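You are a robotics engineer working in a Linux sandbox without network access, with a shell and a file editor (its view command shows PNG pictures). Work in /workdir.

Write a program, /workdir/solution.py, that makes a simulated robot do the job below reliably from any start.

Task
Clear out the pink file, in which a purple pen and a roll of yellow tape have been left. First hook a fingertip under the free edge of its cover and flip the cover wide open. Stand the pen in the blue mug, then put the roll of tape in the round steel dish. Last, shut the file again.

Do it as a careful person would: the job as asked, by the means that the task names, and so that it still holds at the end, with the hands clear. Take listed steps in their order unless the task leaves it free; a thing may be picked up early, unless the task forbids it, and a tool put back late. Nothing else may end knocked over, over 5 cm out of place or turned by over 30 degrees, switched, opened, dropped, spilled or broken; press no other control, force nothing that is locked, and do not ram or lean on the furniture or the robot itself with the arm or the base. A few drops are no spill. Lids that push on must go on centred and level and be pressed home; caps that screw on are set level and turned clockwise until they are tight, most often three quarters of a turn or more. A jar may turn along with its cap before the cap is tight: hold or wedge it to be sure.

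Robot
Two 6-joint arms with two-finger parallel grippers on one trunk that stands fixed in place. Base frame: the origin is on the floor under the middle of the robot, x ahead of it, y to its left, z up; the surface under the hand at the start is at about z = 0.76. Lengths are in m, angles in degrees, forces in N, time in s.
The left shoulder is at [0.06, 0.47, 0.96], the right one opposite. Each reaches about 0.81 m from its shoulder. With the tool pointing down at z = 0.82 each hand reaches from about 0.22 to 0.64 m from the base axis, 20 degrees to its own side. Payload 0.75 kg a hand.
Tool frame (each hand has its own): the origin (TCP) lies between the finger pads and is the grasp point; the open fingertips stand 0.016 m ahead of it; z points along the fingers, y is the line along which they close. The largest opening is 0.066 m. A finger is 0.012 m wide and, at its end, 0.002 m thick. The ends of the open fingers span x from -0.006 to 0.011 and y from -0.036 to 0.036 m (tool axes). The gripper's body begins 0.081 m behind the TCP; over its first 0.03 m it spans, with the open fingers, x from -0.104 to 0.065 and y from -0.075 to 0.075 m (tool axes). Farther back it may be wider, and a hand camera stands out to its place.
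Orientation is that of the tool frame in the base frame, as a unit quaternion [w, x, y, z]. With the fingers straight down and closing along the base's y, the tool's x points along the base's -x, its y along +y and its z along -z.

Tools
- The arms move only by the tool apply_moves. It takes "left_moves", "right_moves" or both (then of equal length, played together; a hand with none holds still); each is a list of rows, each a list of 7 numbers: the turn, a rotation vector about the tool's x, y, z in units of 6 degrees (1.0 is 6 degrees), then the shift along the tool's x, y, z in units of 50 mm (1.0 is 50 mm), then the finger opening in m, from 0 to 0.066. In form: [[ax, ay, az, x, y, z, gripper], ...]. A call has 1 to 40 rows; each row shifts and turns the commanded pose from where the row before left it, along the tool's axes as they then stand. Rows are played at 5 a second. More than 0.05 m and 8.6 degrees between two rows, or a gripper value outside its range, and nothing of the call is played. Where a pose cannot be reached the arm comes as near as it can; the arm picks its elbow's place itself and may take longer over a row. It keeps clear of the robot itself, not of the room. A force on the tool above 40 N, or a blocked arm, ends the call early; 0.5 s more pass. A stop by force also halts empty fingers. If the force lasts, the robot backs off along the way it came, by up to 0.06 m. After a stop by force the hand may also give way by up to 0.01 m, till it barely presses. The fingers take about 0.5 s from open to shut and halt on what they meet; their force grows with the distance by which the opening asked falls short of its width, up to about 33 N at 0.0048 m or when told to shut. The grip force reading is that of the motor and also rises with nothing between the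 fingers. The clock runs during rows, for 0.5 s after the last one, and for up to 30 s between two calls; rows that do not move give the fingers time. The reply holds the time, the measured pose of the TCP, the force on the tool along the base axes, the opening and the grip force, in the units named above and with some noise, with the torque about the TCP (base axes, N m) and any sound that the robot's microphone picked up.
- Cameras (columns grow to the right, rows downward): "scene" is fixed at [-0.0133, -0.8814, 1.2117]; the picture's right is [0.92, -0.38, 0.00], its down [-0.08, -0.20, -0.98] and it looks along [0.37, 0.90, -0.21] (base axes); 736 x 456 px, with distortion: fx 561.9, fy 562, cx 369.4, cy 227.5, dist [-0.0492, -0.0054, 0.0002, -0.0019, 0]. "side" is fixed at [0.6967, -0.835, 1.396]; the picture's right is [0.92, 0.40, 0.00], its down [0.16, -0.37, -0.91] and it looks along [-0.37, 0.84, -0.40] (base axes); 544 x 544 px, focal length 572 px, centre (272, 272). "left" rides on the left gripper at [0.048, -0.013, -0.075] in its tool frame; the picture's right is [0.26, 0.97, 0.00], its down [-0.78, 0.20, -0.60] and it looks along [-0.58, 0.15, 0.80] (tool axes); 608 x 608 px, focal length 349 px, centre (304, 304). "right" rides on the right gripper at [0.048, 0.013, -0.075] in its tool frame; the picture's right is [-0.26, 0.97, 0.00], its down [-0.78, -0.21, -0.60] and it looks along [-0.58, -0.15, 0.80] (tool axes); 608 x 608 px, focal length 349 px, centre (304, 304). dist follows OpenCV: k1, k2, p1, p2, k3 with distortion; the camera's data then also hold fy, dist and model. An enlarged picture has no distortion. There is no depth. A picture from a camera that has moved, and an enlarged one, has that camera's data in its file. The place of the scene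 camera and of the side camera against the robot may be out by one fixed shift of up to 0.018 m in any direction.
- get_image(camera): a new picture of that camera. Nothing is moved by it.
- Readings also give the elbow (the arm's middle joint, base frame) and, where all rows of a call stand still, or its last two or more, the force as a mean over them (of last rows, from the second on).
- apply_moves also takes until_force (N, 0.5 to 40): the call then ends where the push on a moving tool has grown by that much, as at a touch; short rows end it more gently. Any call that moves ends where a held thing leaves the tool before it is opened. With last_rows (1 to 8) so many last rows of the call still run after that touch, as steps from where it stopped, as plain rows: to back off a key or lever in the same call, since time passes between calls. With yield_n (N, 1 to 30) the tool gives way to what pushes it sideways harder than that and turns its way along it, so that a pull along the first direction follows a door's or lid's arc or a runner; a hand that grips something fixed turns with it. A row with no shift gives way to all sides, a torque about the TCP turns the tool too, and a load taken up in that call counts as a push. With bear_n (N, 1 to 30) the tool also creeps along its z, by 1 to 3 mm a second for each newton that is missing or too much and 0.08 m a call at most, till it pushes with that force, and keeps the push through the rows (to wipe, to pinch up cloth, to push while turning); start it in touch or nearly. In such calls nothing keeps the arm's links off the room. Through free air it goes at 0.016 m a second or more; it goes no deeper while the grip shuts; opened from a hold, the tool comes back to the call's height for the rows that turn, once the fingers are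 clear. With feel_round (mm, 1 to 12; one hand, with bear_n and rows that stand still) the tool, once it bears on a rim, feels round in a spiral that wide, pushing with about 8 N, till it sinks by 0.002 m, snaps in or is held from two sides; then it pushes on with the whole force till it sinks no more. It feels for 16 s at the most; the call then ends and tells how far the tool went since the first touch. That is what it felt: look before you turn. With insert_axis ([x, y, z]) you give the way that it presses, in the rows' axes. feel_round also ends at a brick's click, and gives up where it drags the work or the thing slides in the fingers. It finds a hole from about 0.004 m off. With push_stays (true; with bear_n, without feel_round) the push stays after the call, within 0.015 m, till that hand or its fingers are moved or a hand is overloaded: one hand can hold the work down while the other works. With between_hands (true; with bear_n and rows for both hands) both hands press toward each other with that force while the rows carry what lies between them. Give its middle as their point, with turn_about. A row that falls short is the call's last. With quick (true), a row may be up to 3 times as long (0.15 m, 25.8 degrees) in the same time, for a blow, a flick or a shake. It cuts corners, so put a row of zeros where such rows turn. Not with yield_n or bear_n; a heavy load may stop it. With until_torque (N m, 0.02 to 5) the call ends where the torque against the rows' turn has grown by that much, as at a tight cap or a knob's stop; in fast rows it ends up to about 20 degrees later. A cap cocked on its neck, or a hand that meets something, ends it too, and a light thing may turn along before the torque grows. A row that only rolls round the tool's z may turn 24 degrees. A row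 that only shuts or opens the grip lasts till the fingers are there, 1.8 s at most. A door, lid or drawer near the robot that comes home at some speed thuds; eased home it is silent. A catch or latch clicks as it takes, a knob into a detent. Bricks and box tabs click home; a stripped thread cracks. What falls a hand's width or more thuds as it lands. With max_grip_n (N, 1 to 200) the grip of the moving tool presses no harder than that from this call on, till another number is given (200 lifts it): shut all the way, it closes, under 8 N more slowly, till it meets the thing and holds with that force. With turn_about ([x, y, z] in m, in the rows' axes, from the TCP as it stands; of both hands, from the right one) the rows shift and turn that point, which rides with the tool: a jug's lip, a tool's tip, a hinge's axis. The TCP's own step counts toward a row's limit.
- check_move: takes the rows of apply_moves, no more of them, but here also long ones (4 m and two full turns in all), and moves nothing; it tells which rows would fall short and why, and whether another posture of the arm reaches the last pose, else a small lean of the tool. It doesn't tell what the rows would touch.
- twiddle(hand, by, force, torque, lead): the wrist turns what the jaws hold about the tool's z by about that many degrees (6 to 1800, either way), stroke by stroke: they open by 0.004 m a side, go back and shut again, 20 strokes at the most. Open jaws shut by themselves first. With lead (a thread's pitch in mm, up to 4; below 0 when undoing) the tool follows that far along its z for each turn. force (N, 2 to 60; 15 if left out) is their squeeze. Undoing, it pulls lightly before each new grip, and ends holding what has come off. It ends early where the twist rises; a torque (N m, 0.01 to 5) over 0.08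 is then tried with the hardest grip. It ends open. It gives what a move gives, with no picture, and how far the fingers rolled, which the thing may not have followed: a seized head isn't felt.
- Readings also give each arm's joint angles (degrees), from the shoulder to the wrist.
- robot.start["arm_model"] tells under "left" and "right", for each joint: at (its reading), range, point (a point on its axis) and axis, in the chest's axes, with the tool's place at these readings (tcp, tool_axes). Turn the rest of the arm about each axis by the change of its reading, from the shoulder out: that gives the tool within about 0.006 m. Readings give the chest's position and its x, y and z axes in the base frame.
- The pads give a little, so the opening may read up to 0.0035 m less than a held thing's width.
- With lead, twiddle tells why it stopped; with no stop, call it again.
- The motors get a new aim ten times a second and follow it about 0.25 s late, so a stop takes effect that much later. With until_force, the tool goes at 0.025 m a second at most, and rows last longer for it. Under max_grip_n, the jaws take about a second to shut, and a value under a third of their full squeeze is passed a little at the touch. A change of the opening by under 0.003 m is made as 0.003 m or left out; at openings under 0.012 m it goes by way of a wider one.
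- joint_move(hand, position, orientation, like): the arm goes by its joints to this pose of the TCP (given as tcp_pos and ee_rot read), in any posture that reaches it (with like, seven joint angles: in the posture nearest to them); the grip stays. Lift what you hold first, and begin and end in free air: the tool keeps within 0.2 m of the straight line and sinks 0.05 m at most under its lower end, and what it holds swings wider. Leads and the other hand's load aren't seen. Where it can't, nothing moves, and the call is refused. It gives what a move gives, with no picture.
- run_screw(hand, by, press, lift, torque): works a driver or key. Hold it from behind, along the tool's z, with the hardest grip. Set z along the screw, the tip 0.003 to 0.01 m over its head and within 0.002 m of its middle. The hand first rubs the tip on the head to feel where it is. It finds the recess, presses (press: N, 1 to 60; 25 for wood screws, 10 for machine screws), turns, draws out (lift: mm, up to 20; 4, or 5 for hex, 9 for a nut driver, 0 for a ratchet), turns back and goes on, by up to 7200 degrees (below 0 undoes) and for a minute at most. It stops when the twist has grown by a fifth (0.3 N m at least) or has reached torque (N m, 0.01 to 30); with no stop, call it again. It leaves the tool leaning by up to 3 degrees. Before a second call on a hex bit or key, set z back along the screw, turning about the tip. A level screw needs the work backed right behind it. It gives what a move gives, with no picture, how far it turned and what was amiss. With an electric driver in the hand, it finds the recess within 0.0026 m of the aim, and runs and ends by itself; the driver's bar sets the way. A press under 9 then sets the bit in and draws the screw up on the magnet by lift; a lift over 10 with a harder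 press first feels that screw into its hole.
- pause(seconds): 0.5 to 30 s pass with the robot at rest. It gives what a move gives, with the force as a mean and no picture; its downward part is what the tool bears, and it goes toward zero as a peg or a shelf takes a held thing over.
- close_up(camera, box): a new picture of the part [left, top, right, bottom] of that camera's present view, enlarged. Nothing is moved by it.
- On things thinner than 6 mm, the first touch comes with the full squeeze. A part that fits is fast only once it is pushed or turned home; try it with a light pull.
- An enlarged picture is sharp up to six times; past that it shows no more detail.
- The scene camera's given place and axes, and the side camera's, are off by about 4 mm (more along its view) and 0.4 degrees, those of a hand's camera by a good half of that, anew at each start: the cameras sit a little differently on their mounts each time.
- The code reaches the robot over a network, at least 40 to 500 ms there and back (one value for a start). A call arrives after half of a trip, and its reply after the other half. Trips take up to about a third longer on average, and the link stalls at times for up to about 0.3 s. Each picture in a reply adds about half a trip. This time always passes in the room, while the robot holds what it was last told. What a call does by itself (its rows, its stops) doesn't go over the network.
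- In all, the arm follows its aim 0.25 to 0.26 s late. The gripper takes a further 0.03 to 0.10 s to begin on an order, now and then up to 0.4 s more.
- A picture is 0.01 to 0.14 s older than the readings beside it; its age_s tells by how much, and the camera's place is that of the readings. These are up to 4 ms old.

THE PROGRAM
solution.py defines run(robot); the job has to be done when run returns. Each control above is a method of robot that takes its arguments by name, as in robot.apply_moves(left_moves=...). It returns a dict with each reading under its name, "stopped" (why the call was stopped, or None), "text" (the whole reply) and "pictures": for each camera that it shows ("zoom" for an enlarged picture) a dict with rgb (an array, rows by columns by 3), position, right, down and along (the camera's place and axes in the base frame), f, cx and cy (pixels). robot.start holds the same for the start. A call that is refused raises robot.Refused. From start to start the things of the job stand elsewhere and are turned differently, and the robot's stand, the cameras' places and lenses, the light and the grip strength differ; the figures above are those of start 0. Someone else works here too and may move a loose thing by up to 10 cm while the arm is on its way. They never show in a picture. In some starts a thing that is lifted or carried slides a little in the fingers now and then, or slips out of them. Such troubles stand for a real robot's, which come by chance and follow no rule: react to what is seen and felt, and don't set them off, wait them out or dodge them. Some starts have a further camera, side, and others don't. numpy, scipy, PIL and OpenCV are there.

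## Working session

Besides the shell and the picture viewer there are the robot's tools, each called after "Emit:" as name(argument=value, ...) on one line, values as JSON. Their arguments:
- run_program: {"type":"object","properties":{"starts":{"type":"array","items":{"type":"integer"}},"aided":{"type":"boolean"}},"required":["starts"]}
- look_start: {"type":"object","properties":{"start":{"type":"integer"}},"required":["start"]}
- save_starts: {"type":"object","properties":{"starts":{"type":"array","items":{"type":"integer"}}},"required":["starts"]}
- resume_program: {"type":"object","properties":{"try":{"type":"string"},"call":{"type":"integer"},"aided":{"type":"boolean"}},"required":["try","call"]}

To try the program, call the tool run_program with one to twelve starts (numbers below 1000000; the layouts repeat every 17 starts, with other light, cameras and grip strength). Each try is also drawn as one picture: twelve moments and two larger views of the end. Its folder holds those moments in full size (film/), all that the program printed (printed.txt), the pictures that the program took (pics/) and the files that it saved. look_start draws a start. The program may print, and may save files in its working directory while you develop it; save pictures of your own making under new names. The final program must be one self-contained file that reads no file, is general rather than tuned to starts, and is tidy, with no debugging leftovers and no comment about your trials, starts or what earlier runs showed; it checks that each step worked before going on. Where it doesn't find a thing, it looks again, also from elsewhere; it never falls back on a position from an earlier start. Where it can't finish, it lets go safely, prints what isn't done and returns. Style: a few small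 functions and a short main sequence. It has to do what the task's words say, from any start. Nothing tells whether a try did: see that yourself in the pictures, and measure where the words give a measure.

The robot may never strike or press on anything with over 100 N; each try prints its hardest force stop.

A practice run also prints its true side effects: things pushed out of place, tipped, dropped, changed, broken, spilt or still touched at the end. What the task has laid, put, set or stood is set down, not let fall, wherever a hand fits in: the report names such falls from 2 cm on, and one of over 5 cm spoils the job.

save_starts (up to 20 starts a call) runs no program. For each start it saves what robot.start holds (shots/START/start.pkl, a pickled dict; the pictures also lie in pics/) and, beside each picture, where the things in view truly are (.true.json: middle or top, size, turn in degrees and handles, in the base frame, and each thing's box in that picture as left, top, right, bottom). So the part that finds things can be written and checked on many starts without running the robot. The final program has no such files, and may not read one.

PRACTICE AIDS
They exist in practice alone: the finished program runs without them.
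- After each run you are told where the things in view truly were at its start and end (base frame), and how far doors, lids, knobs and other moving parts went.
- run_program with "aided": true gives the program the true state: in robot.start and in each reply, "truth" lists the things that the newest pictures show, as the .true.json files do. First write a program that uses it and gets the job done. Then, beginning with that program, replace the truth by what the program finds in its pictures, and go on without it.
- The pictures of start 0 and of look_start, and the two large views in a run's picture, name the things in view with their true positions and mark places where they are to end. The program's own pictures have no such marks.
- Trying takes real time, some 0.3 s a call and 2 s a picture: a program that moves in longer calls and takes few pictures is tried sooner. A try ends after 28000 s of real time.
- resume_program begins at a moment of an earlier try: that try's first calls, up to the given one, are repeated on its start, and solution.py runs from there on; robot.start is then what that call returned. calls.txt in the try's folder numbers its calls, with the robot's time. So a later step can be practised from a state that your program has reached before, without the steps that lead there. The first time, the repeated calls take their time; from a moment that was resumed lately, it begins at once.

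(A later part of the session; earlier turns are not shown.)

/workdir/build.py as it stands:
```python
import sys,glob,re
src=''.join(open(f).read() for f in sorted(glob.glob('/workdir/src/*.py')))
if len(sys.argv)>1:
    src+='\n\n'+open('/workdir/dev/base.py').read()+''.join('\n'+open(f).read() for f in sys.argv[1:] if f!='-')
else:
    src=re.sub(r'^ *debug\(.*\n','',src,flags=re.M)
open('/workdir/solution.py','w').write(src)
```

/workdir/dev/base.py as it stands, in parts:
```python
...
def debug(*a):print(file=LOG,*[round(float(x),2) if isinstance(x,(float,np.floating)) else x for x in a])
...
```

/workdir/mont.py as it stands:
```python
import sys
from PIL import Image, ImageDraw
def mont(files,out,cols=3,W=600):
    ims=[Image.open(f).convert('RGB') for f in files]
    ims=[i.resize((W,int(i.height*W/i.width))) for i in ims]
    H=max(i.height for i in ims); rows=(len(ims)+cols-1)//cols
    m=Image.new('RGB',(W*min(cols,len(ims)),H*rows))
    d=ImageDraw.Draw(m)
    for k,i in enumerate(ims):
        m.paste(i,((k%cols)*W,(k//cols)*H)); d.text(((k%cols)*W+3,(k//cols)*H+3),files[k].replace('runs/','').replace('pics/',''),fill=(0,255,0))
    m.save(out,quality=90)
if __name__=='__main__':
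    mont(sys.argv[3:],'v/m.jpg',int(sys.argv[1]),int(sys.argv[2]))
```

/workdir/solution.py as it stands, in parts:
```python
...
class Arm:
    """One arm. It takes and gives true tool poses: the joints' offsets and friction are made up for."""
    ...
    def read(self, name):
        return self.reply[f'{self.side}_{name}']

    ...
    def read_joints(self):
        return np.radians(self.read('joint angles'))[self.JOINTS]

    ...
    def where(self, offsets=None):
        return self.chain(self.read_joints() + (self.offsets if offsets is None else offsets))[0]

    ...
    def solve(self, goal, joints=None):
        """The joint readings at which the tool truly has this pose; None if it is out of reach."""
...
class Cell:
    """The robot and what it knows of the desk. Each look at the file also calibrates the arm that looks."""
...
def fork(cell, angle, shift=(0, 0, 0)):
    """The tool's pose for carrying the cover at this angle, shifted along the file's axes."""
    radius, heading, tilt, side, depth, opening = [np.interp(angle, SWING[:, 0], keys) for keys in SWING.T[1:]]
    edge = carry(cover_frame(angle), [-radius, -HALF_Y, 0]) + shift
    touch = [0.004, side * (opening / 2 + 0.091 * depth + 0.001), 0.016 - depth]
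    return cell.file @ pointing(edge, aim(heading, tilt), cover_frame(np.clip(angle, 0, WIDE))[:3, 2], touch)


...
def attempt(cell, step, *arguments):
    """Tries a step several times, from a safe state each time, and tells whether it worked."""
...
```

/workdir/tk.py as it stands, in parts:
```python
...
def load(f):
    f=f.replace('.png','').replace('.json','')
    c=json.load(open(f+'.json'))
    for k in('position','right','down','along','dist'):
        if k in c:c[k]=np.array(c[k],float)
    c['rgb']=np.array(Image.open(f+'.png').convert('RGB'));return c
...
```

View /workdir/runs/025_start1010/film.png

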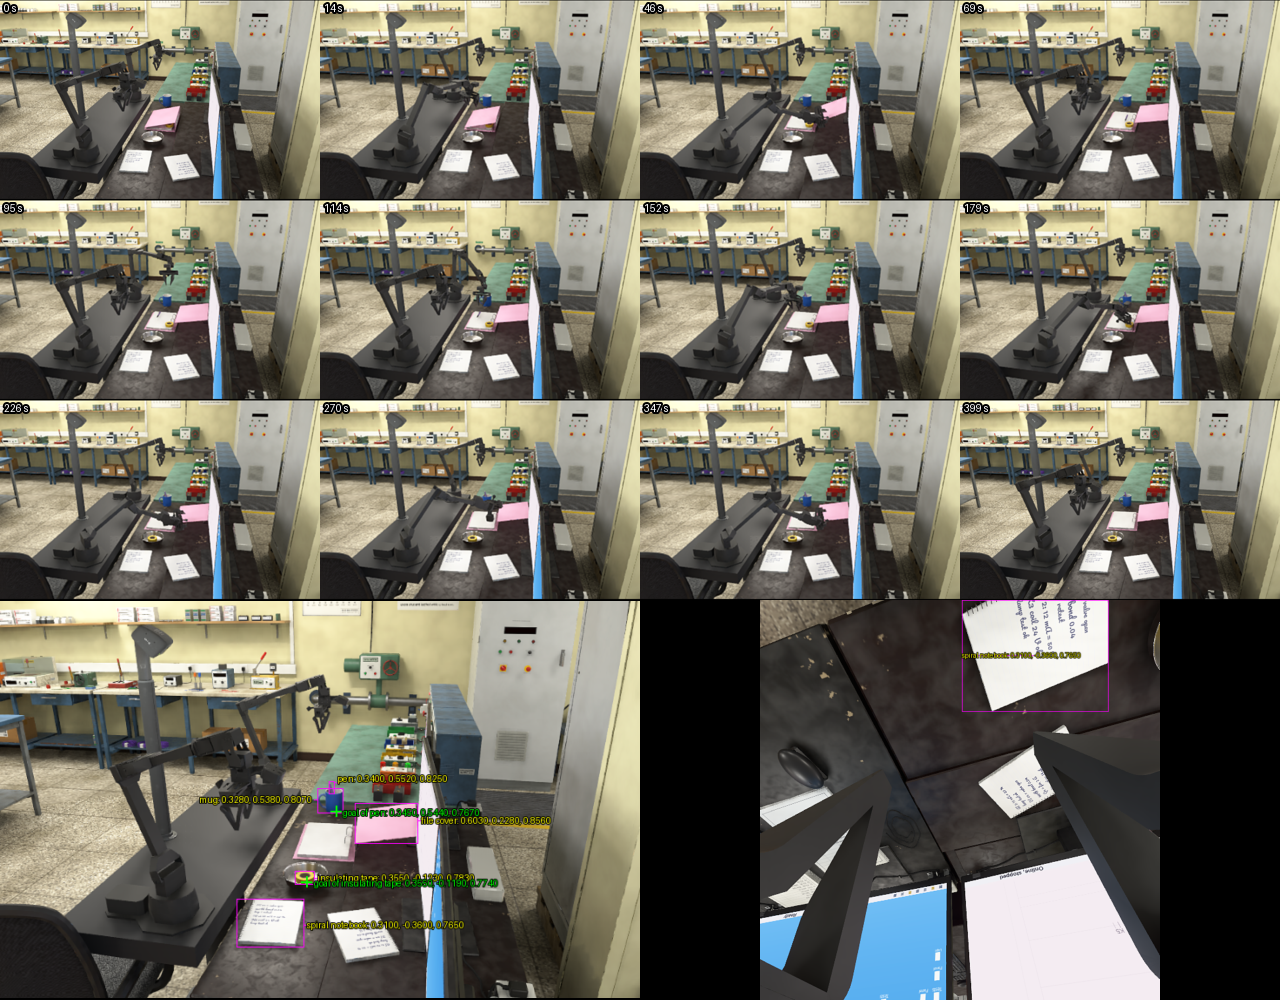

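```bash
cd /workdir && cp solution.py solution_v1_final.py && cp -r src src_bak4 && ls runs/025_start1010 runs/025_start1010/film; ls runs/025_start1010/pics | tail -40; cut -c1-200 runs/025_start1010/calls.txt | sed -n 125,230p
```

```text
runs/025_start1010:
calls.txt
film
film.png
pics
printed.txt
solution.py

runs/025_start1010/film:
00_0s.png
01_14s.png
02_46s.png
03_69s.png
04_95s.png
05_114s.png
06_152s.png
07_179s.png
08_226s.png
09_270s.png
10_347s.png
11_399s.png
148_right.json
148_right.png
151_right.json
151_right.png
159_right.json
159_right.png
160_right.json
160_right.png
162_right.json
162_right.png
168_right.json
168_right.png
170_right.json
170_right.png
184_right.json
184_right.png
190_right.json
190_right.png
192_right.json
192_right.png
202_right.json
202_right.png
209_right.json
209_right.png
215_right.json
215_right.png
217_right.json
217_right.png
228_right.json
228_right.png
233_right.json
233_right.png
236_right.json
236_right.png
247_right.json
247_right.png
252_right.json
252_right.png
254_right.json
254_right.png
125 185.4 s get_image
126 188.9 s apply_moves
127 188.9 s get_image
128 190.6 s apply_moves
129 191.9 s apply_moves
130 193.3 s apply_moves
131 195.1 s apply_moves
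132 196.8 s apply_moves
133 199.4 s apply_moves
134 199.5 s get_image
135 200.0 s get_image
136 203.0 s apply_moves
137 203.1 s get_image
138 205.1 s apply_moves
139 213.7 s apply_moves
140 215.2 s apply_moves
141 216.4 s apply_moves
142 216.4 s get_image
143 218.2 s apply_moves
144 218.2 s get_image
145 220.0 s apply_moves
146 223.6 s apply_moves
147 224.7 s apply_moves
148 226.1 s apply_moves
149 227.5 s apply_moves
150 229.5 s apply_moves
151 230.6 s apply_moves
152 232.0 s apply_moves
153 240.8 s apply_moves
154 242.6 s apply_moves
155 244.1 s apply_moves
156 244.1 s get_image
157 246.1 s apply_moves
158 254.7 s apply_moves
159 256.0 s apply_moves
160 257.2 s apply_moves
161 257.2 s get_image
162 259.0 s apply_moves
163 259.1 s get_image
164 261.1 s apply_moves
165 269.8 s apply_moves
166 278.3 s apply_moves
167 280.9 s apply_moves
168 282.2 s apply_moves
169 283.4 s apply_moves
170 287.5 s apply_moves
171 287.6 s get_image
172 289.0 s apply_moves
173 290.1 s apply_moves
174 291.7 s apply_moves
175 292.7 s apply_moves
176 293.8 s apply_moves
177 296.0 s apply_moves
178 296.0 s get_image
179 298.0 s apply_moves
180 306.6 s apply_moves
181 308.4 s apply_moves
182 309.9 s apply_moves
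183 309.9 s get_image
184 311.7 s apply_moves
185 311.7 s get_image
186 313.2 s apply_moves
187 314.3 s apply_moves
188 315.9 s apply_moves
189 317.5 s apply_moves
190 318.6 s apply_moves
191 320.0 s apply_moves
192 328.9 s apply_moves
193 330.9 s apply_moves
194 331.9 s apply_moves
195 331.9 s get_image
196 333.7 s apply_moves
197 342.4 s apply_moves
198 344.2 s apply_moves
199 345.5 s apply_moves
200 345.6 s get_image
201 347.5 s apply_moves
202 347.5 s get_image
203 348.9 s apply_moves
204 350.1 s apply_moves
205 351.7 s apply_moves
206 353.3 s apply_moves
207 354.4 s apply_moves
208 355.8 s apply_moves
209 364.6 s apply_moves
210 366.4 s apply_moves
211 367.4 s apply_moves
212 367.4 s get_image
213 369.1 s apply_moves
214 377.7 s apply_moves
215 379.4 s apply_moves
216 380.8 s apply_moves
217 380.9 s get_image
218 382.6 s apply_moves
219 382.7 s get_image
220 384.1 s apply_moves
221 385.2 s apply_moves
222 386.8 s apply_moves
223 388.4 s apply_moves
224 389.6 s apply_moves
225 390.4 s apply_moves
226 398.5 s apply_moves
227 399.3 s apply_moves
```

```bash
cd /workdir && ls runs/025_start1010/pics | grep png | tr '\n' ' '; cat dev/base.py; cat mk.py; cat st.py; cat dbg.py | head -80
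```

```text
000_left.png 000_right.png 000_scene.png 000_side.png 001_scene.png 003_left.png 006_left.png 008_left.png 009_left.png 013_right.png 015_right.png 017_right.png 018_right.png 021_right.png 023_right.png 027_right.png 045_right.png 049_left.png 051_left.png 054_left.png 055_left.png 057_left.png 059_left.png 062_left.png 064_left.png 071_left.png 080_left.png 082_left.png 083_left.png 085_left.png 088_left.png 090_left.png 092_left.png 097_left.png 104_left.png 107_left.png 115_left.png 116_left.png 120_right.png 122_right.png 124_right.png 125_right.png 127_right.png 130_right.png 132_right.png 135_right.png 141_right.png 148_right.png 151_right.png 159_right.png 160_right.png 162_right.png 168_right.png 170_right.png 184_right.png 190_right.png 192_right.png 202_right.png 209_right.png 215_right.png 217_right.png 228_right.png 233_right.png 236_right.png 247_right.png 252_right.png 254_right.png np.set_printoptions(precision=1,suppress=True,linewidth=170)
import sys,pickle
LOG=open("log.txt","w",buffering=1)
def debug(*a):print(file=LOG,*[round(float(x),2) if isinstance(x,(float,np.floating)) else x for x in a])
def truth(arm,*names):
    return [(t['name'],t.get('now',t.get('centre',t.get('top')))) for t in arm.reply.get('truth',[]) if any(n in t['name'] for n in names)]
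NV=[0]
def keep(arm,v):
    NV[0]+=1
    pickle.dump((v.frame,arm.where(),v.rgb.clip(0,255).astype(np.uint8),v.hidden.astype(np.uint8),arm.reply.get('truth')),open(f'v{NV[0]:02d}.pkl','wb'))
    return f"look {NV[0]} {arm.side} t={arm.reply.get('clock')} at {arm.where()[:3,3]*1000}"
LAST={}
_cs=Arm.check_stop
def _check(self):
    for t in self.reply.get('truth',[]) or []:
        if t['name'] in('pen','insulating tape','mug blue','parts dish','lever arch file'):
            p=np.array(t.get('centre',t.get('top')))*1000
            if np.abs(p-LAST.get(t['name'],0)).max()>2.5:
                debug('   truth',t['name'],p,t.get('yaw'),t.get('tilt'),'tcp',self.side,self.where()[:3,3]*1000,'t',self.reply.get('clock'));LAST[t['name']]=p
    if self.reply.get('sound'):debug('   sound',self.reply['sound'])
    _cs(self)
Arm.check_stop=_check
import sys,pickle,numpy as np
from PIL import Image
from mont import mont
fs=[]
for f in sys.argv[3:]:
    o='v/'+f.replace('runs/','').replace('/','_').replace('.pkl','.png')
    Image.fromarray(pickle.load(open(f,'rb'))[2]).save(o);fs.append(o)
mont(fs,'v/m.jpg',int(sys.argv[1]),int(sys.argv[2]))
import sys,glob,re
for d in sorted(glob.glob(f'runs/{sys.argv[1]}_start*'),key=lambda d:int(d.split('start')[1])):
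    L=open(d+'/log.txt').read().split('\n')
    fits=[l for l in L if l.startswith('fit')]
    bad=[(l.split()[-2:]) for l in fits if 0<float(l.split()[-2])<0.85 or float(l.split()[-1])>15]
    print(d[5:],'held',[l.split()[1] for l in L if l.startswith('held')],'down',[l[5:] for l in L if l.startswith('down')],'badfit',bad,
      'purple',[l.split()[1] for l in L if l.startswith('purple') and float(l.split()[1])>0],'snd',[l.strip()[6:] for l in L if 'sound' in l],[l[8:] for l in L if l.startswith('TROUBLE')])
import numpy as np,cv2,pickle,glob,json,time,sys
from PIL import Image
np.set_printoptions(precision=4,suppress=True,linewidth=170)
exec(''.join(open(f).read() for f in sorted(glob.glob('/workdir/src/*.py'))))
import tk
def debug(*a):print(*a)
def read_pose(r,h):
    w,x,y,z=r[h+'_ee_rot'];return pose(r[h+'_tcp_pos'],Rotation.from_quat([x,y,z,w]).as_matrix())
def hview(c,h,w=0.066):
    v=View(c);s=-1 if h=='left' else 1
    cam=pose([0.048,s*0.013,-0.075],np.column_stack([[-s*0.2588,0.9659,0],[-0.7755,-s*0.2078,-0.596],[-0.5757,-s*0.1543,0.803]]))
    T=v.frame@np.linalg.inv(cam)
    for k in(-1,1):v.hide(carry(T,finger(w,k)))
    v.tool=T;v.cam=cam
    return v
def draw(v,frames,parts,f):
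    im=v.rgb.clip(0,255).astype(np.uint8).copy();im[v.hidden>0]=im[v.hidden>0]//2+np.array([0,40,0],np.uint8)
    for fr,col in zip(frames,[(255,0,0),(0,255,0)]):
        for u in v.project(outline_points(v,fr,parts)[0],fr):cv2.circle(im,tuple(np.round(u).astype(int).tolist()),1,col,-1)
    Image.fromarray(im).save(f)
def kview(f):
    fr,tool,rgb,hid,tr=pickle.load(open(f,'rb'))[:5]
    v=View(dict(rgb=rgb,position=fr[:3,3],right=fr[:3,0],down=fr[:3,1],along=fr[:3,2],f=348.8,cx=304,cy=304))
    v.rgb=rgb.astype(np.float32);v.hidden=hid.astype(np.float32);v.tool=tool;v.truth={t['name']:t for t in tr or []}
    return v
```

View /workdir/runs/025_start1010/film/08_226s.png

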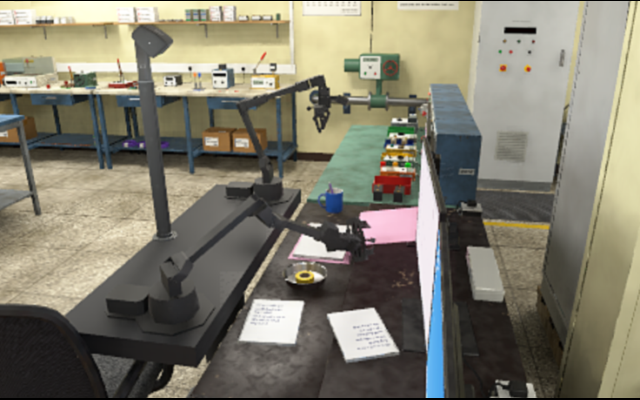

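```bash
cd /workdir && python3 build.py - && cat src/f_file.py && grep -n debug src/*.py
```

```text
# ---------------------------------------------------------------- the file

# The right hand's way along the cover's free edge. For each angle of the cover: how far from the hinge
# the hand is, its heading and tilt, which finger bears the cover and how far behind its tip, and the opening.
SWING = np.array([(SHUT, 0.226, 88, 34, -1, 0.015, OPEN),
                  (0, 0.224, 88, 60, -1, 0.016, OPEN),
                  (20, 0.222, 88, 70, -1, 0.017, OPEN),
                  (60, 0.22, 86, 72, -1, 0.018, OPEN),
                  (75, 0.18, 82, 73, -1, 0.038, 0.05),
                  (95, 0.11, 76, 73, 0, 0.042, 0.036),
                  (115, 0.1, 72, 72, 1, 0.042, 0.036),
                  (WIDE, 0.07, 68, 75, 1, 0.036, 0.05),
                  (185, 0.07, 68, 75, 1, 0.036, OPEN)])
BEYOND = SWING[-1, 0]
ANGLES = np.r_[np.arange(SHUT + 1, 0, 0.9), np.linspace(0, BEYOND, 75)]


def fork(cell, angle, shift=(0, 0, 0)):
    """The tool's pose for carrying the cover at this angle, shifted along the file's axes."""
    radius, heading, tilt, side, depth, opening = [np.interp(angle, SWING[:, 0], keys) for keys in SWING.T[1:]]
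    edge = carry(cover_frame(angle), [-radius, -HALF_Y, 0]) + shift
    touch = [0.004, side * (opening / 2 + 0.091 * depth + 0.001), 0.016 - depth]
    return cell.file @ pointing(edge, aim(heading, tilt), cover_frame(np.clip(angle, 0, WIDE))[:3, 2], touch)


def swing(cell, angles):
    cell.right.move(*[fork(cell, angle) for angle in angles], openings=np.interp(angles, SWING[:, 0], SWING[:, 6]))


def check_file(cell, arm):
    if not cell.fit_file(arm, arm.look()):
        raise Failed('the file is not where it was')


def locate_file(cell, arm):
    """Finds the file anew and gives the angle of its cover."""
    def find():
        view = arm.look()
        patch = box(np.linspace(-0.045, 0.045, 7), np.linspace(-0.1, 0.1, 7), [0])
        middle, beyond = carry(cell.file, patch + [0, 0, 0.03]), carry(cell.file, patch + [0.19, 0, 0.09])
        debug('angle', view.share(is_pink, middle), view.share(may_be_pink, beyond), (sample(view.hidden, view.project(beyond)[None], 1) == 0).mean())
        cell.angle = WIDE if view.share(is_pink, middle) < 0.5 < view.share(may_be_pink, beyond) else SHUT
        cell.spread[:3, :3] += np.diag([0.01, 0.01, 0.04]) ** 2
        found = cell.fit_file(arm, view) or cell.guess_file(view) and cell.fit_file(arm, view)
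        return cell.angle if found else None

    return search(arm, find, carry(cell.file, [0.03, 0, 0.03]), 'file')


def calibrate(cell):
    """Finds the shut file and calibrates both hands on it."""
    cell.guess_file(View(cell.robot.get_image(camera='scene')['pictures']['scene']))
    for arm in (cell.left, cell.right):
        for _ in range(2):
            search(use(cell, arm), lambda: cell.guess_file(arm.look()) or None, carry(cell.file, 0.05 * UP), 'file')
        face(arm, carry(cell.file, [0.01, 0.02 * arm.sign, 0.05]), 0.145)
        arm.find_fingers()
        check_file(cell, arm)


def open_file(cell):
    arm = use(cell, cell.right)
    if locate_file(cell, arm) == SHUT:
        arm.go(fork(cell, SHUT, [0, -0.04, 0.08]))
        check_file(cell, arm)
        arm.settle(fork(cell, SHUT, [0, -0.022, 0.02]))
        check_file(cell, arm)
        arm.settle(fork(cell, SHUT, [0, -0.012, 0.003]))
        arm.move(fork(cell, SHUT, [0, 0, 0.001]), speed=0.03)
        swing(cell, ANGLES)
        arm.move(fork(cell, BEYOND, [-0.02, -0.055, 0.01]), speed=0.08)
        arm.move(fork(cell, BEYOND, [-0.08, -0.08, 0.12]))
        if locate_file(cell, arm) == SHUT:
            raise Failed('the cover did not open')


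def shut_file(cell):
    arm = use(cell, cell.right)
    if locate_file(cell, arm) == WIDE:
        arm.go(fork(cell, BEYOND, [-0.08, -0.08, 0.12]))
        check_file(cell, arm)
        arm.move(fork(cell, BEYOND, [-0.02, -0.055, 0.01]))
        check_file(cell, arm)
        arm.move(fork(cell, BEYOND), speed=0.06)
        swing(cell, ANGLES[::-1])
        arm.move(fork(cell, SHUT, [0, -0.014, 0.005]), speed=0.02)
        arm.move(fork(cell, SHUT, [0, -0.04, 0.08]))
        if locate_file(cell, arm) == WIDE:
            raise Failed('the cover did not shut')
src/c_find.py:31:    debug('ring', radius, GRID[best] * 1000, scores[best], around(seen, ring)[best])
src/c_find.py:67:        debug('pen', np.linalg.norm(short) * 1000, np.linalg.norm(long) * 1000, len(points))
src/c_find.py:97:    debug('guess', places[scores.argmax()] * 1000, scores.max())
src/d_arm.py:130:            debug('settle', rest[3:] * 1000, np.degrees(self.read_joints() - self.solve(goal, self.aimed)))
src/d_arm.py:164:        debug(keep(self, view))
src/d_arm.py:185:        debug('fingers', change[3:] * 1000, share)
src/e_cell.py:41:        debug('both', fits[0][2], fits[1][2], (fits[0][0] - fits[1][0])[3:] * 1000)
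src/e_cell.py:42:        debug('fit', arm.side, np.degrees(change[:3]), change[3:] * 1000, share, change @ np.linalg.solve(doubt, change))
src/f_file.py:43:        debug('angle', view.share(is_pink, middle), view.share(may_be_pink, beyond), (sample(view.hidden, view.project(beyond)[None], 1) == 0).mean())
src/g_things.py:27:        debug('sits', [round(float(view.share(is_purple, carry(pen, strip))), 2) for strip in strips])
src/g_things.py:31:        debug('purple', view.share(is_purple, GRID[apart(GRID, rim) < MUG_RADIUS - 0.003] + rim[2] * UP))
src/g_things.py:68:        debug('sits', round(float(view.share(is_yellow, carry(tape, 0.85 * self.body))), 2))
src/g_things.py:82:            debug('see', item.name, found[:3, 3] * 1000, bearing(found[:3, 0]))
src/g_things.py:93:        debug('vessel', rim * 1000)
src/g_things.py:119:    debug('held', arm.read('width') * 1000, arm.read('finger_force'))
src/g_things.py:135:        debug('grip', goal[:3, 3] * 1000, bearing(goal[:3, 2]), np.degrees(np.arccos(-goal[2, 2])), np.degrees(arm.solve(goal)))
src/g_things.py:168:    debug('down', gap(goal, arm.where())[3:] * 1000)
src/h_main.py:28:            debug('TROUBLE', trouble)
src/h_main.py:41:        debug('DONE', steps[0][0], cell.place * 1000)
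```

Emit:
run_program(starts=[1010], aided=true)

```text
start 1010: the program ran to its end; ended at 372 s after 204 calls; force stops 1, the hardest at 40 N; side effects: none; picture: runs/026_start1010/film.png
truly, at the start (base frame, m): file cover middle [0.371, 0.2, 0.807], turned to -14.5 degrees (shut -15.0, open 170.0); mug blue top [0.345, 0.544, 0.767], turned -159.0 degrees; insulating tape middle [0.435, 0.105, 0.785], turned -90.0 degrees; parts dish top [0.355, -0.119, 0.774], turned -1.0 degrees; spiral notebook middle [0.31, -0.36, 0.765], turned 6.0 degrees; mug middle [0.328, 0.538, 0.807], turned -159.0 degrees; lever arch file middle [0.37, 0.2, 0.797], turned -180.0 degrees
truly, at the end (base frame, m): file cover middle [0.604, 0.217, 0.856], turned to 170.0 degrees (shut -15.0, open 170.0); pen middle [0.348, 0.536, 0.826], turned 81.0 degrees; mug blue top [0.345, 0.544, 0.767], turned -159.0 degrees; insulating tape middle [0.358, -0.12, 0.783], turned -61.0 degrees; parts dish top [0.355, -0.119, 0.774], turned -1.0 degrees; mug middle [0.328, 0.538, 0.807], turned -159.0 degrees; spiral notebook middle [0.31, -0.36, 0.765], turned 6.0 degrees
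truly, parts that move: file cover turns from -15 (shut) to 170 (open) degrees: -14.5 at the start, -14.5 to 170 on the way, 170 at the end; left monitor power button slides from 0 (shut) to 2 (open) mm: -0 at the start, -0 to -0 on the way, -0 at the end
Trouble: the right arm was stopped: stopped in row 15 (right hand): the force on the tool passed its limit at 40 N (the readings are from after the stop); the commanded pose is now the measured one.
Trouble: the cover did not shut.
Trouble: the right arm cannot follow its path.
Trouble: the right arm cannot follow its path.
Trouble: the right arm cannot follow its path.
Not done: shut the file.
```

```bash
cd /workdir && grep -vE "^(both|ring|pen |purple|sits)" runs/026_start1010/log.txt | cut -c1-190
```

```text
look 1 right t=0.0 at [ 299.8 -470.3 1158.2]
look 2 left t=0.0 at [ 300.1  333.7 1162.2]
guess [358. 230.   0.] 0.01
   truth mug blue [345. 544. 767.] -159.0 None tcp left [342.1  84.  980.4] t 3.0
   truth insulating tape [435. 105. 785.] -90.0 0 tcp left [342.1  84.  980.4] t 3.0
   truth parts dish [ 355. -119.  774.] -1.0 None tcp left [342.1  84.  980.4] t 3.0
   truth lever arch file [370. 200. 797.] -180.0 0 tcp left [342.1  84.  980.4] t 3.0
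look 3 left t=3.0 at [342.1  84.  980.4]
guess [346.  200.  130.9] 0.11
look 4 left t=5.2 at [274.  265.9 976.6]
guess [358. 185.   0.] 0.22
look 5 left t=6.5 at [311.6 251.8 940.1]
fingers [ 2.  -1.2 -6.2] 0.65
look 6 left t=6.5 at [311.6 251.8 940.1]
fit left [ 2.7 -2.2 -1.6] [-10.9 -16.1  -4.1] 0.99 1.6
look 7 right t=13.6 at [316.2  77.2 946.5]
guess [370. 155.   0.] 0.18
look 8 right t=15.5 at [307.2  31.9 945. ]
guess [370. 185.   0.] 0.15
look 9 right t=17.4 at [331.7  71.8 913.8]
fingers [ 0.6  1.6 -2.1] 0.63
look 10 right t=17.4 at [331.7  71.8 913.8]
fit right [ 2.7 -0.1  1.1] [ -3.5 -12.3   0.4] 0.99 1.2
DONE find the file [377.1 202.1 -21.2]
look 11 right t=19.1 at [342.5  80.  925.2]
angle 1.0 0.0 0.51
fit right [-0.   0.1  0.1] [-0.3 -1.  -0.1] 0.98 0.11
look 12 right t=22.7 at [277.4  32.3 882.4]
fit right [ 0.4 -0.6 -0.6] [-0.4  1.6 -0.8] 0.99 3.74
settle [-3.7  1.  -4.7] [-0.2 -0.6 -0.1 -1.7  0.1  1.1]
settle [ 1.  -0.2  2.4] [ 0.3  0.1  0.3 -0.4 -0.9  0.3]
settle [ 0.6 -1.2 -0.2] [ 0.2  0.  -0.1 -0.4 -0.3 -0.1]
look 13 right t=25.9 at [273.9  51.8 820.5]
fit right [ 0.1 -0.2  0.1] [ 0.6 -0.3  0.6] 0.98 0.85
settle [-4.8  1.4 -2.1] [-0.4 -0.2 -0.2 -1.   0.2  0. ]
settle [-0.2  0.9  0.6] [ 0.1 -0.1  0.2 -0.8 -0.3  0.4]
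look 14 right t=65.3 at [341.   79.4 925.1]
angle 0.08 1.0 0.55
fit right [-0.2  0.   0.6] [ 2.1 -1.9  0.9] 0.99 1.57
DONE open the file [372.4 205.7  -0.1]
   truth pen [389. 222. 781.] -91.0 0 tcp right [ 301.8 -498.8 1153.9] t 69.8
look 15 left t=72.1 at [324.  266.7 956.8]
angle 0.06 1.0 0.76
fit left [-0.2  0.2  1.2] [-0.  -4.4  2.7] 0.99 2.81
look 16 left t=74.8 at [273.9 495.1 985.6]
fit left [0. 0. 0.] [0.7 0.7 0.2] 1.0 0.08
vessel [345. 550. 855.]
look 17 left t=76.4 at [ 249.9  521.3 1020.4]
fit left [0. 0. 0.] [ 0.3  0.2 -0. ] 1.0 0.03
vessel [344. 549. 855.]
look 18 left t=76.4 at [ 249.9  521.3 1020.4]
look 19 left t=78.1 at [ 284.1  557.9 1021.4]
look 20 left t=80.9 at [324.5 269.6 943.8]
fit left [0.1 0.1 0. ] [ 0.5 -0.1  0.6] 0.99 0.53
see pen [392.5 226.5 776. ] -90.0
grip [392.5 262.6 794.9] -90.0 30.0 [  17.5   23.2  121.    54.9   37.3 -114.8]
look 21 left t=84.3 at [396.3 321.4 904.5]
fit left [-0.   0.7 -0.3] [ 1.2 -2.3  1.2] 0.96 2.6
see pen [391.5 223.5 776. ] -90.0
grip [391.5 259.6 794.9] -90.0 30.0 [  17.6   23.5  120.7   55.2   36.9 -115.8]
look 22 left t=85.8 at [394.1 290.5 851. ]
fit left [-0.  -0.2  0. ] [0.2 0.5 0.3] 0.9 0.43
see pen [391.8 223.5 776. ] -89.29
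grip [391.3 259.6 794.9] -89.29 30.0 [  17.7   23.4  121.1   55.6   36.5 -115.3]
settle [-2.4  0.5 -5.9] [-0.1 -0.8 -0.2 -0.2  0.3  0.2]
settle [-0.6 -0.1  0.6] [-0.1  0.   0.3  0.8 -0.5 -1.2]
look 23 left t=89.2 at [391.7 274.7 820.2]
settle [-3.3  0.1 -6.6] [-0.2 -0.9 -0.2 -0.2  0.4 -0.2]
settle [-0.4  0.5 -0.6] [-0.1 -0.2  0.5  1.7 -0.4 -2.1]
   truth lever arch file [373. 201. 797.] 179.0 0 tcp left [389.8 257.9 795.7] t 93.2
held 11.8 18.7
   truth pen [394. 280. 899.] -90.0 39 tcp left [393.5 317.9 913.7] t 95.2
held 11.5 18.4
   truth pen [ 345.  541. 1022.] 14.0 43 tcp left [ 320.7  541.  1048.1] t 100.5
look 24 left t=100.5 at [ 320.7  541.  1048.1]
fit left [0.2 0.1 0.2] [-6.7 -0.1  0.8] 0.89 3.89
vessel [343. 551. 855.]
   truth pen [344. 544. 964.] -11.0 90 tcp left [343.8 536.5 997. ] t 106.2
held 11.5 18.5
look 25 left t=106.2 at [343.8 536.5 997. ]
   truth pen [345. 544. 865.] 13.0 90 tcp left [345.  535.4 897.7] t 107.8
   truth pen [345. 544. 845.] 50.0 90 tcp left [344.8 535.6 876.9] t 109.2
down [ 0.4 -1.5  2.8]
   truth pen [348. 536. 826.] 81.0 63 tcp left [345.7 535.7 876.2] t 110.6
look 26 left t=118.7 at [ 247.5  523.1 1020. ]
fit left [ 0.  0. -0.] [ 0.3  0.8 -0.1] 1.0 0.36
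vessel [343. 551. 855.]
look 27 left t=118.7 at [ 247.3  523.2 1020. ]
DONE stand the pen in the mug [372.5 207.4  -6.8]
look 28 right t=125.5 at [340.9  81.1 926.9]
angle 0.0 1.0 0.53
fit right [-0.   0.1 -0.3] [-2.3  2.9  0.6] 0.97 0.3
look 29 right t=128.0 at [ 309.2 -170.5  987.9]
fit right [ 0.1 -0.1  0.1] [-0.3 -1.2  0.4] 1.0 1.51
vessel [ 360. -115.  802.]
look 30 right t=129.3 at [ 295.3 -191.5  971.1]
fit right [-0.1 -0.  -0. ] [-0.5 -1.3  0.9] 0.99 1.82
vessel [ 361. -115.  802.]
look 31 right t=129.3 at [ 295.6 -191.8  971.8]
look 32 right t=131.1 at [ 349.3 -177.4  971.3]
look 33 right t=134.0 at [344.2  79.1 909.2]
fit right [0.  0.1 0. ] [-0.3  2.8 -1.3] 0.99 4.62
see tape [439. 110. 776.] 0.0
grip [419.2 123.6 796.3] 56.84 35.0 [59.3 62.1 45.3 -4.3 40.2  6.1]
look 34 right t=140.0 at [380.9  65.2 896.7]
fit right [ 0.1 -0.1 -0.1] [-0.7 -0.6  0.3] 1.0 0.85
see tape [439. 111. 776.] 0.0
grip [419.2 124.6 796.3] 56.89 35.0 [59.3 62.4 44.7 -4.3 40.5  6.1]
look 35 right t=143.9 at [398.1  94.1 849.3]
fit right [0.  0.  0.1] [ 0.6 -0.4 -0.8] 0.98 0.62
see tape [439. 111. 776.] 0.0
grip [419.2 124.6 796.3] 56.89 35.0 [59.3 62.3 44.7 -4.3 40.5  6.1]
settle [-1.2  0.6 -5.4] [-0.  -0.8  0.8 -0.6 -0.6 -0.1]
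settle [-1.1  2.3  4. ] [-0.   0.1  0.5 -1.  -0.5  0.5]
settle [-2.1 -1.4 -2.5] [ 0.1  0.3 -1.  -1.   0.6  0.6]
look 36 right t=151.2 at [409.6 109.1 818.8]
settle [-2.6 -1.2 -4.4] [-0.   0.3 -1.3 -0.5  1.  -0.4]
settle [-1.7  1.2 -0.7] [-0.1 -0.1  0.1 -0.2 -0.  -0.7]
settle [-1.3  0.5 -0.9] [ 0.1 -0.2  0.4 -1.  -0.5  0.7]
held 17.1 19.0
   truth insulating tape [401.  49. 895.] -85.0 6 tcp right [385.5  65.8 907.8] t 157.9
held 15.4 19.1
   truth insulating tape [ 354. -157.  984.] -90.0 23 tcp right [ 345.2 -134.4  994.7] t 159.9
look 37 right t=159.9 at [ 345.2 -134.4  994.7]
fit right [-0.1 -0.1  0.1] [-0.1 -0.5  0.2] 0.96 1.12
vessel [ 361. -115.  802.]
   truth insulating tape [ 356. -119.  906.] -62.0 6 tcp right [ 338.3 -110.6  919. ] t 163.0
held 15.4 18.8
look 38 right t=163.0 at [ 338.3 -110.6  919. ]
   truth insulating tape [ 358. -120.  806.] -61.0 6 tcp right [ 340.9 -111.   819. ] t 164.6
   truth insulating tape [ 359. -120.  787.] -62.0 6 tcp right [ 341.  -111.2  799.3] t 166.0
down [ 3.5 -1.1  5. ]
   truth insulating tape [ 358. -120.  783.] -60.0 0 tcp right [ 341.1 -111.1  799.4] t 167.3
look 39 right t=173.5 at [ 299.6 -191.6  971. ]
fit right [-0.1  0.1 -0. ] [-0.7 -0.6  0.9] 1.0 1.64
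vessel [ 361. -115.  802.]
look 40 right t=173.5 at [ 299.6 -191.7  971.5]
DONE put the tape in the dish [373.9 206.2  -1.9]
look 41 right t=177.3 at [342.2  79.7 926.5]
angle 0.0 1.0 0.55
fit right [ 0.   0.1 -0.1] [ 1.1  1.5 -0.2] 0.98 0.34
look 42 right t=190.5 at [477.9  -5.9 984.7]
fit right [-0.4  0.2 -0.3] [-0.7 -1.4 -2.3] 1.0 2.42
look 43 right t=192.3 at [537.7  19.8 874.4]
fit right [-0.3  0.1  0.2] [ 0.4 -0.9 -0.8] 0.99 3.9
TROUBLE the right arm was stopped: stopped in row 15 (right hand): the force on the tool passed its limit at 40 N (the readings are from after the stop); the commanded pose is now the measur
look 44 right t=218.0 at [340.7  82.1 940. ]
angle 0.0 1.0 0.51
fit right [0.1 0.1 0.3] [1.1 2.2 0.9] 0.99 0.99
look 45 right t=231.1 at [475.5 -10.3 997.2]
fit right [ 0.   0.  -0.1] [-0.1 -0.6 -0.1] 0.93 0.13
look 46 right t=233.0 at [538.   20.2 891. ]
fit right [-0.  -0.1  0. ] [ 0.3 -0.2  0.2] 0.95 0.22
   truth lever arch file [375. 209. 797.] -178.0 0 tcp right [565.1  68.5 890. ] t 234.9
look 47 right t=261.2 at [342.8  80.1 940.9]
angle 0.0 1.0 0.51
fit right [-0.   0.1 -3.3] [-14.8  -3.9   0.6] 0.98 3.78
TROUBLE the cover did not shut
look 48 right t=269.7 at [345.7  88.8 940.6]
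angle 0.0 1.0 0.55
fit right [ 0.   0.  -0.1] [ 0.5 -0.6  0.4] 0.99 0.17
look 49 right t=283.4 at [491.7   5.  998.2]
fit right [-0.2 -0.  -0.1] [-0.1 -0.6 -0.9] 0.93 0.57
look 50 right t=285.2 at [551.2  38.2 892.8]
fit right [-0.   0.1  0.2] [ 0.9 -0.9 -0.7] 0.93 1.92
TROUBLE the right arm cannot follow its path
look 51 right t=305.0 at [345.6  88.8 943.2]
angle 0.0 1.0 0.55
fit right [ 0.2 -0.1 -0.1] [-1.6  2.2  1.5] 0.99 1.12
look 52 right t=318.3 at [493.7   4.6 998.1]
fit right [-0.1  0.1 -0.2] [-0.2 -1.3 -1. ] 0.93 0.83
look 53 right t=320.2 at [550.8  38.6 890.7]
fit right [-0.1 -0.   0.2] [ 0.2 -0.7 -0.2] 0.91 1.2
TROUBLE the right arm cannot follow its path
look 54 right t=339.9 at [344.7  88.8 942.5]
angle 0.0 1.0 0.55
fit right [ 0.1  0.  -0.1] [-0.2  1.6  0.9] 0.97 0.79
look 55 right t=353.3 at [491.7   5.7 997.7]
fit right [ 0.  -0.1 -0. ] [ 0.2 -0.2  0.5] 0.98 0.18
look 56 right t=355.1 at [551.1  36.8 888.9]
fit right [-0.1 -0.   0.3] [-0.4 -0.7 -0.4] 0.95 2.35
TROUBLE the right arm cannot follow its path
```

```bash
cd /workdir && cat dry2.py | head -70; ls shots | tr '\n' ' '; ls runs/026_start1010 | head -5; cut -c1-100 runs/026_start1010/calls.txt | sed -n 112,135p
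```

```text
from dbg import *
import dbg,collections
G=vars(dbg);np.set_printoptions(precision=3)
G['debug']=lambda *a:None
G['keep']=lambda *a:0
class Rb:
    class Refused(Exception):pass
    def get_image(s,camera):return s.start
def setj(a,j):
    a.reply=dict(a.reply);a.reply[a.side+'_joint angles']=np.insert(np.degrees(j),2,0)
CELL=[None];_ci=Cell.__init__
def ci(c,r):_ci(c,r);CELL[0]=c
Cell.__init__=ci
def lead(a,j):
    jump=np.abs(j-a.aimed).max()
    a.aimed=j.copy();setj(a,j);T=a.where();c=CELL[0]
    W['maxx']=max(W['maxx'],carry(T,hand_points(a.opening))[:,0].max())
    W['jump']=max(W['jump'],jump)
    if W['insweep']:W['sw'].append((T[2,3],np.degrees(j[4])))
    if not W['shut'] and W['phase']=='things':
        if not c.has_room(raised(T,0.002),a.opening):W['notes'].add('hand touches in '+sys._getframe(3).f_code.co_name+'/'+sys._getframe(4).f_code.co_name)
        if a.load is not None:
            P=carry(T,a.load);P=np.vstack([P*k+P[::-1]*(1-k) for k in(1,.75,.5)])
            x,y,_=carry(np.linalg.inv(c.file),P).T
            m=apart(P,W['mug']);d=apart(P,W['dish'])
            if ((P[:,2]<.856)&(m>.033)&(m<.045)).any() or (P[:,2]<c.ground(P)-.003).any() or ((x>HALF_X-.004)&(abs(y)<.16)&(P[:,2]<DESK+.078+.18*(x-HALF_X))).any() or ((P[:,2]<.802)&(d>.07)&(d<.078)).any():W['notes'].add('load touches in '+sys._getframe(3).f_code.co_name+'/'+sys._getframe(4).f_code.co_name)
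    return j
Arm.lead=lead
Arm.play=lambda a,steps,**k:setattr(a,'opening',steps[-1][1])
_sw=Arm.sweep
def sweep(a,g):
    W['insweep']=True
    try:_sw(a,g)
    finally:W['insweep']=False
    W['nsweep']+=1
Arm.sweep=sweep
Arm.look=lambda a,**k:type('V',(),dict(share=lambda s,c,p:W['shut']))()
Arm.find_fingers=lambda a:None
Cell.fit_file=lambda c,a,v:True
def gf(c,v):c.place=np.array(W['file']);return True
Cell.guess_file=gf
G['check_held']=lambda a,i:None
def cp(a,i,p):
    if a.load is not None and W['shift']>0:W['shift']-=1;raise Failed('shifted (staged)')
G['check_place']=cp
sw=swing
def swing2(c,a):sw(c,a);W['shut']=float(a[-1]<0)
G['swing']=swing2
G['see']=lambda c,v,i:W[i.name] if not W['in'+i.name] else None
Pen.find_vessel=staticmethod(lambda v:W['mug']);Tape.find_vessel=staticmethod(lambda v:W['dish'])
Pen.is_in=lambda s,v,r:W['inpen'];Tape.is_in=lambda s,v,r:W['intape']
pk=pick
def pk2(c,a,i,f,fl):W['item']=i.name;W['hold']=h=pk(c,a,i,f,fl);W['picks'].append(a.side[0]+type(i).__name__);return h
G['pick']=pk2
sd=set_down
def sd2(a,g,o):
    sd(a,g,o);P=g@np.linalg.inv(W['hold']);n=W['item']
    W['in'+n]=apart(P[:3,3],W['mug' if n=='pen' else 'dish'])<.03
    P[2,3]=CELL[0].ground(P[:3,3]);W[n]=P
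G['set_down']=sd2
pa=put_away
def pa2(*a):
    W['phase']='things'
    pa(*a)
    W['phase']=''
G['put_away']=pa2
_lg=let_go
def lg(a):
    if a.load is not None:a.reply[a.side+'_width']=0.01
    _lg(a)
0 1 10 11 12 13 14 15 16 2 200 201 202 203 204 205 206 207 208 209 210 211 212 213 214 215 216 217 218 219 220 221 222 223 224 225 226 227 228 229 230 231 232 233 234 235 236 237 238 239 240 241 242 243 244 245 246 247 248 249 250 251 252 253 254 255 256 257 258 259 260 261 262 263 264 265 266 267 268 269 270 271 272 273 274 275 276 277 278 3 4 5 54 6 7 8 9 calls.txt
film
film.png
log.txt
pics
112 174.1 s get_image
113 177.3 s apply_moves
114 177.3 s get_image
115 179.3 s apply_moves
116 188.0 s apply_moves
117 189.3 s apply_moves
118 190.5 s apply_moves
119 190.6 s get_image
120 192.3 s apply_moves
121 192.4 s get_image
122 194.2 s apply_moves
123 197.7 s apply_moves
124 198.9 s apply_moves
125 200.2 s apply_moves
126 201.6 s apply_moves
127 203.4 s apply_moves
128 204.6 s apply_moves
129 206.1 s apply_moves
130 214.8 s apply_moves
131 216.5 s apply_moves
132 218.0 s apply_moves
133 218.0 s get_image
134 220.0 s apply_moves
135 228.6 s apply_moves
```

Emit:
save_starts(starts=[1010])

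```text
shots/1010: start.pkl, pics/000_scene.true.json, pics/000_right.true.json, pics/000_left.true.json, pics/000_side.true.json
```

```bash
cd /workdir && cat > dev/stoplog.py <<'E'
_play=Arm.play
def play(self,steps,**o):
    if FINE[0]:
        for k in range(0,len(steps),3):
            try:_play(self,steps[k:k+3],**o)
            finally:
                debug('   step',k,'tcp',self.where()[:3,3]*1000,'J',np.degrees(self.read_joints()),'F',np.array(self.read('force')),'T',np.array(self.read('ft_torque'))*100,'w',self.read('width')*1000,[ (t['name'],t.get('now')) for t in self.reply.get('truth',[]) if 'cover' in t['name']])
    else:_play(self,steps,**o)
Arm.play=play
FINE=[0]
_cs2=Arm.check_stop
def cs2(self):
    if self.reply['stopped']:debug('STOPTEXT',self.reply['text'],'keys',list(self.reply), 'cmd',self.command[:3,3]*1000)
    _cs2(self)
Arm.check_stop=cs2
_swing=swing
def swing(cell,angles):
    a=cell.right;j=a.aimed.copy()
    debug('offsets',np.degrees(a.offsets))
    for ang in angles[::4]:
        j=a.solve(fork(cell,ang),j)
        if j is None:break
        debug('  plan',ang,np.degrees(j),fork(cell,ang)[:3,3]*1000)
    FINE[0]=1
    try:_swing(cell,angles)
    finally:FINE[0]=0
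def run(robot):
    cell=Cell(robot)
    for s in(calibrate,open_file,shut_file):attempt(cell,s)
E
python3 build.py dev/stoplog.py && python3 -m py_compile solution.py && python3 - <<'E'
import pickle,numpy as np
np.set_printoptions(precision=3,suppress=True)
s=pickle.load(open('shots/1010/start.pkl','rb'))
print(s.keys())
for k,v in s['arm_model']['right'].items():print(k,np.array(v))
print(s['text'][:1500])
E
```

```text
dict_keys(['stopped', 'text', 'clock', 'left_tcp_pos', 'left_ee_rot', 'left_force', 'left_ft_torque', 'left_width', 'left_finger_force', 'left_joint angles', 'left_elbow', 'right_tcp_pos', 'right_ee_rot', 'right_force', 'right_ft_torque', 'right_width', 'right_finger_force', 'right_joint angles', 'right_elbow', 'chest position', 'chest axes', 'pictures', 'arm_model'])
at [  0.03 -19.38   0.    90.87  -0.09 108.9    0.07]
range [[-175.  175.]
 [-104.   70.]
 [   0.    0.]
 [   2.  178.]
 [-175.  175.]
 [-105.  126.]
 [-175.  175.]]
point [[ 0.06  -0.47  -0.048]
 [ 0.06  -0.47   0.   ]
 [ 0.06  -0.47   0.   ]
 [ 0.017 -0.47   0.303]
 [ 0.206 -0.47   0.366]
 [ 0.301 -0.47   0.398]
 [ 0.3   -0.47   0.293]]
axis [[ 0.     0.     1.   ]
 [-0.001  1.     0.   ]
 [ 0.     0.     0.   ]
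 [-0.001  1.     0.   ]
 [ 0.948  0.001  0.318]
 [ 0.     1.    -0.001]
 [-0.007 -0.001 -1.   ]]
slides [False False False False False False False]
tcp [ 0.3   -0.47   0.198]
tool_axes [[-1.     0.002  0.006]
 [ 0.002  1.    -0.002]
 [-0.006 -0.001 -1.   ]]
clock: 0.0
left_tcp_pos: [0.3002, 0.334, 1.1619]
left_ee_rot: [-0.003, 0.0, 1.0, 0.002]
left_force: [0.2, 0.3, -0.4]
left_ft_torque: [0.04, 0.06, -0.02]
left_width: 0.0661
left_finger_force: 0.1
left_joint angles: [29.6, -12.5, 0.0, 83.8, 0.0, 109.1, 29.5]
left_elbow: [0.054, 0.4729, 1.266]
right_tcp_pos: [0.2997, -0.4701, 1.1583]
right_ee_rot: [-0.003, 0.001, 1.0, -0.001]
right_force: [0.4, -0.2, -0.8]
right_ft_torque: [0.02, -0.08, 0.05]
right_width: 0.0661
right_finger_force: 0.0
right_joint angles: [0.0, -19.4, 0.0, 90.9, -0.1, 108.9, 0.1]
right_elbow: [0.0171, -0.4699, 1.2631]
chest position: [0.0001, 0.0001, 0.96]
chest axes: [[1.0, 0.0, 0.0], [0.0, 1.0, 0.0], [0.0, 0.0, 1.0]]
```

Emit:
run_program(starts=[1010], aided=true)

```text
start 1010: the program ran to its end; ended at 146 s after 111 calls; force stops 0; side effects: none; picture: runs/028_start1010/film.png
truly, at the start (base frame, m): file cover middle [0.371, 0.2, 0.807], turned to -14.5 degrees (shut -15.0, open 170.0); mug blue top [0.345, 0.544, 0.767], turned -159.0 degrees; insulating tape middle [0.435, 0.105, 0.785], turned -90.0 degrees; parts dish top [0.355, -0.119, 0.774], turned -1.0 degrees; spiral notebook middle [0.31, -0.36, 0.765], turned 6.0 degrees; mug middle [0.328, 0.538, 0.807], turned -159.0 degrees; lever arch file middle [0.37, 0.2, 0.797], turned -180.0 degrees
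truly, at the end (base frame, m): file cover middle [0.372, 0.204, 0.807], turned to -14.5 degrees (shut -15.0, open 170.0); mug blue top [0.345, 0.544, 0.767], turned -159.0 degrees; insulating tape middle [0.434, 0.108, 0.785], turned -91.0 degrees; parts dish top [0.355, -0.119, 0.774], turned -1.0 degrees; lever arch file middle [0.37, 0.204, 0.797], turned 179.0 degrees; steel parts dish middle [0.355, -0.119, 0.781], turned -1.0 degrees; mug middle [0.328, 0.538, 0.807], turned -159.0 degrees; left monitor power button middle [0.725, 0.05, 0.894], slid to -0.0 (shut 0.0, open 0.002)
truly, parts that move: file cover turns from -15 (shut) to 170 (open) degrees: -14.5 at the start, -14.5 to 170 on the way, -14.5 at the end; left monitor power button slides from 0 (shut) to 2 (open) mm: -0 at the start, -0 to -0 on the way, -0 at the end
```

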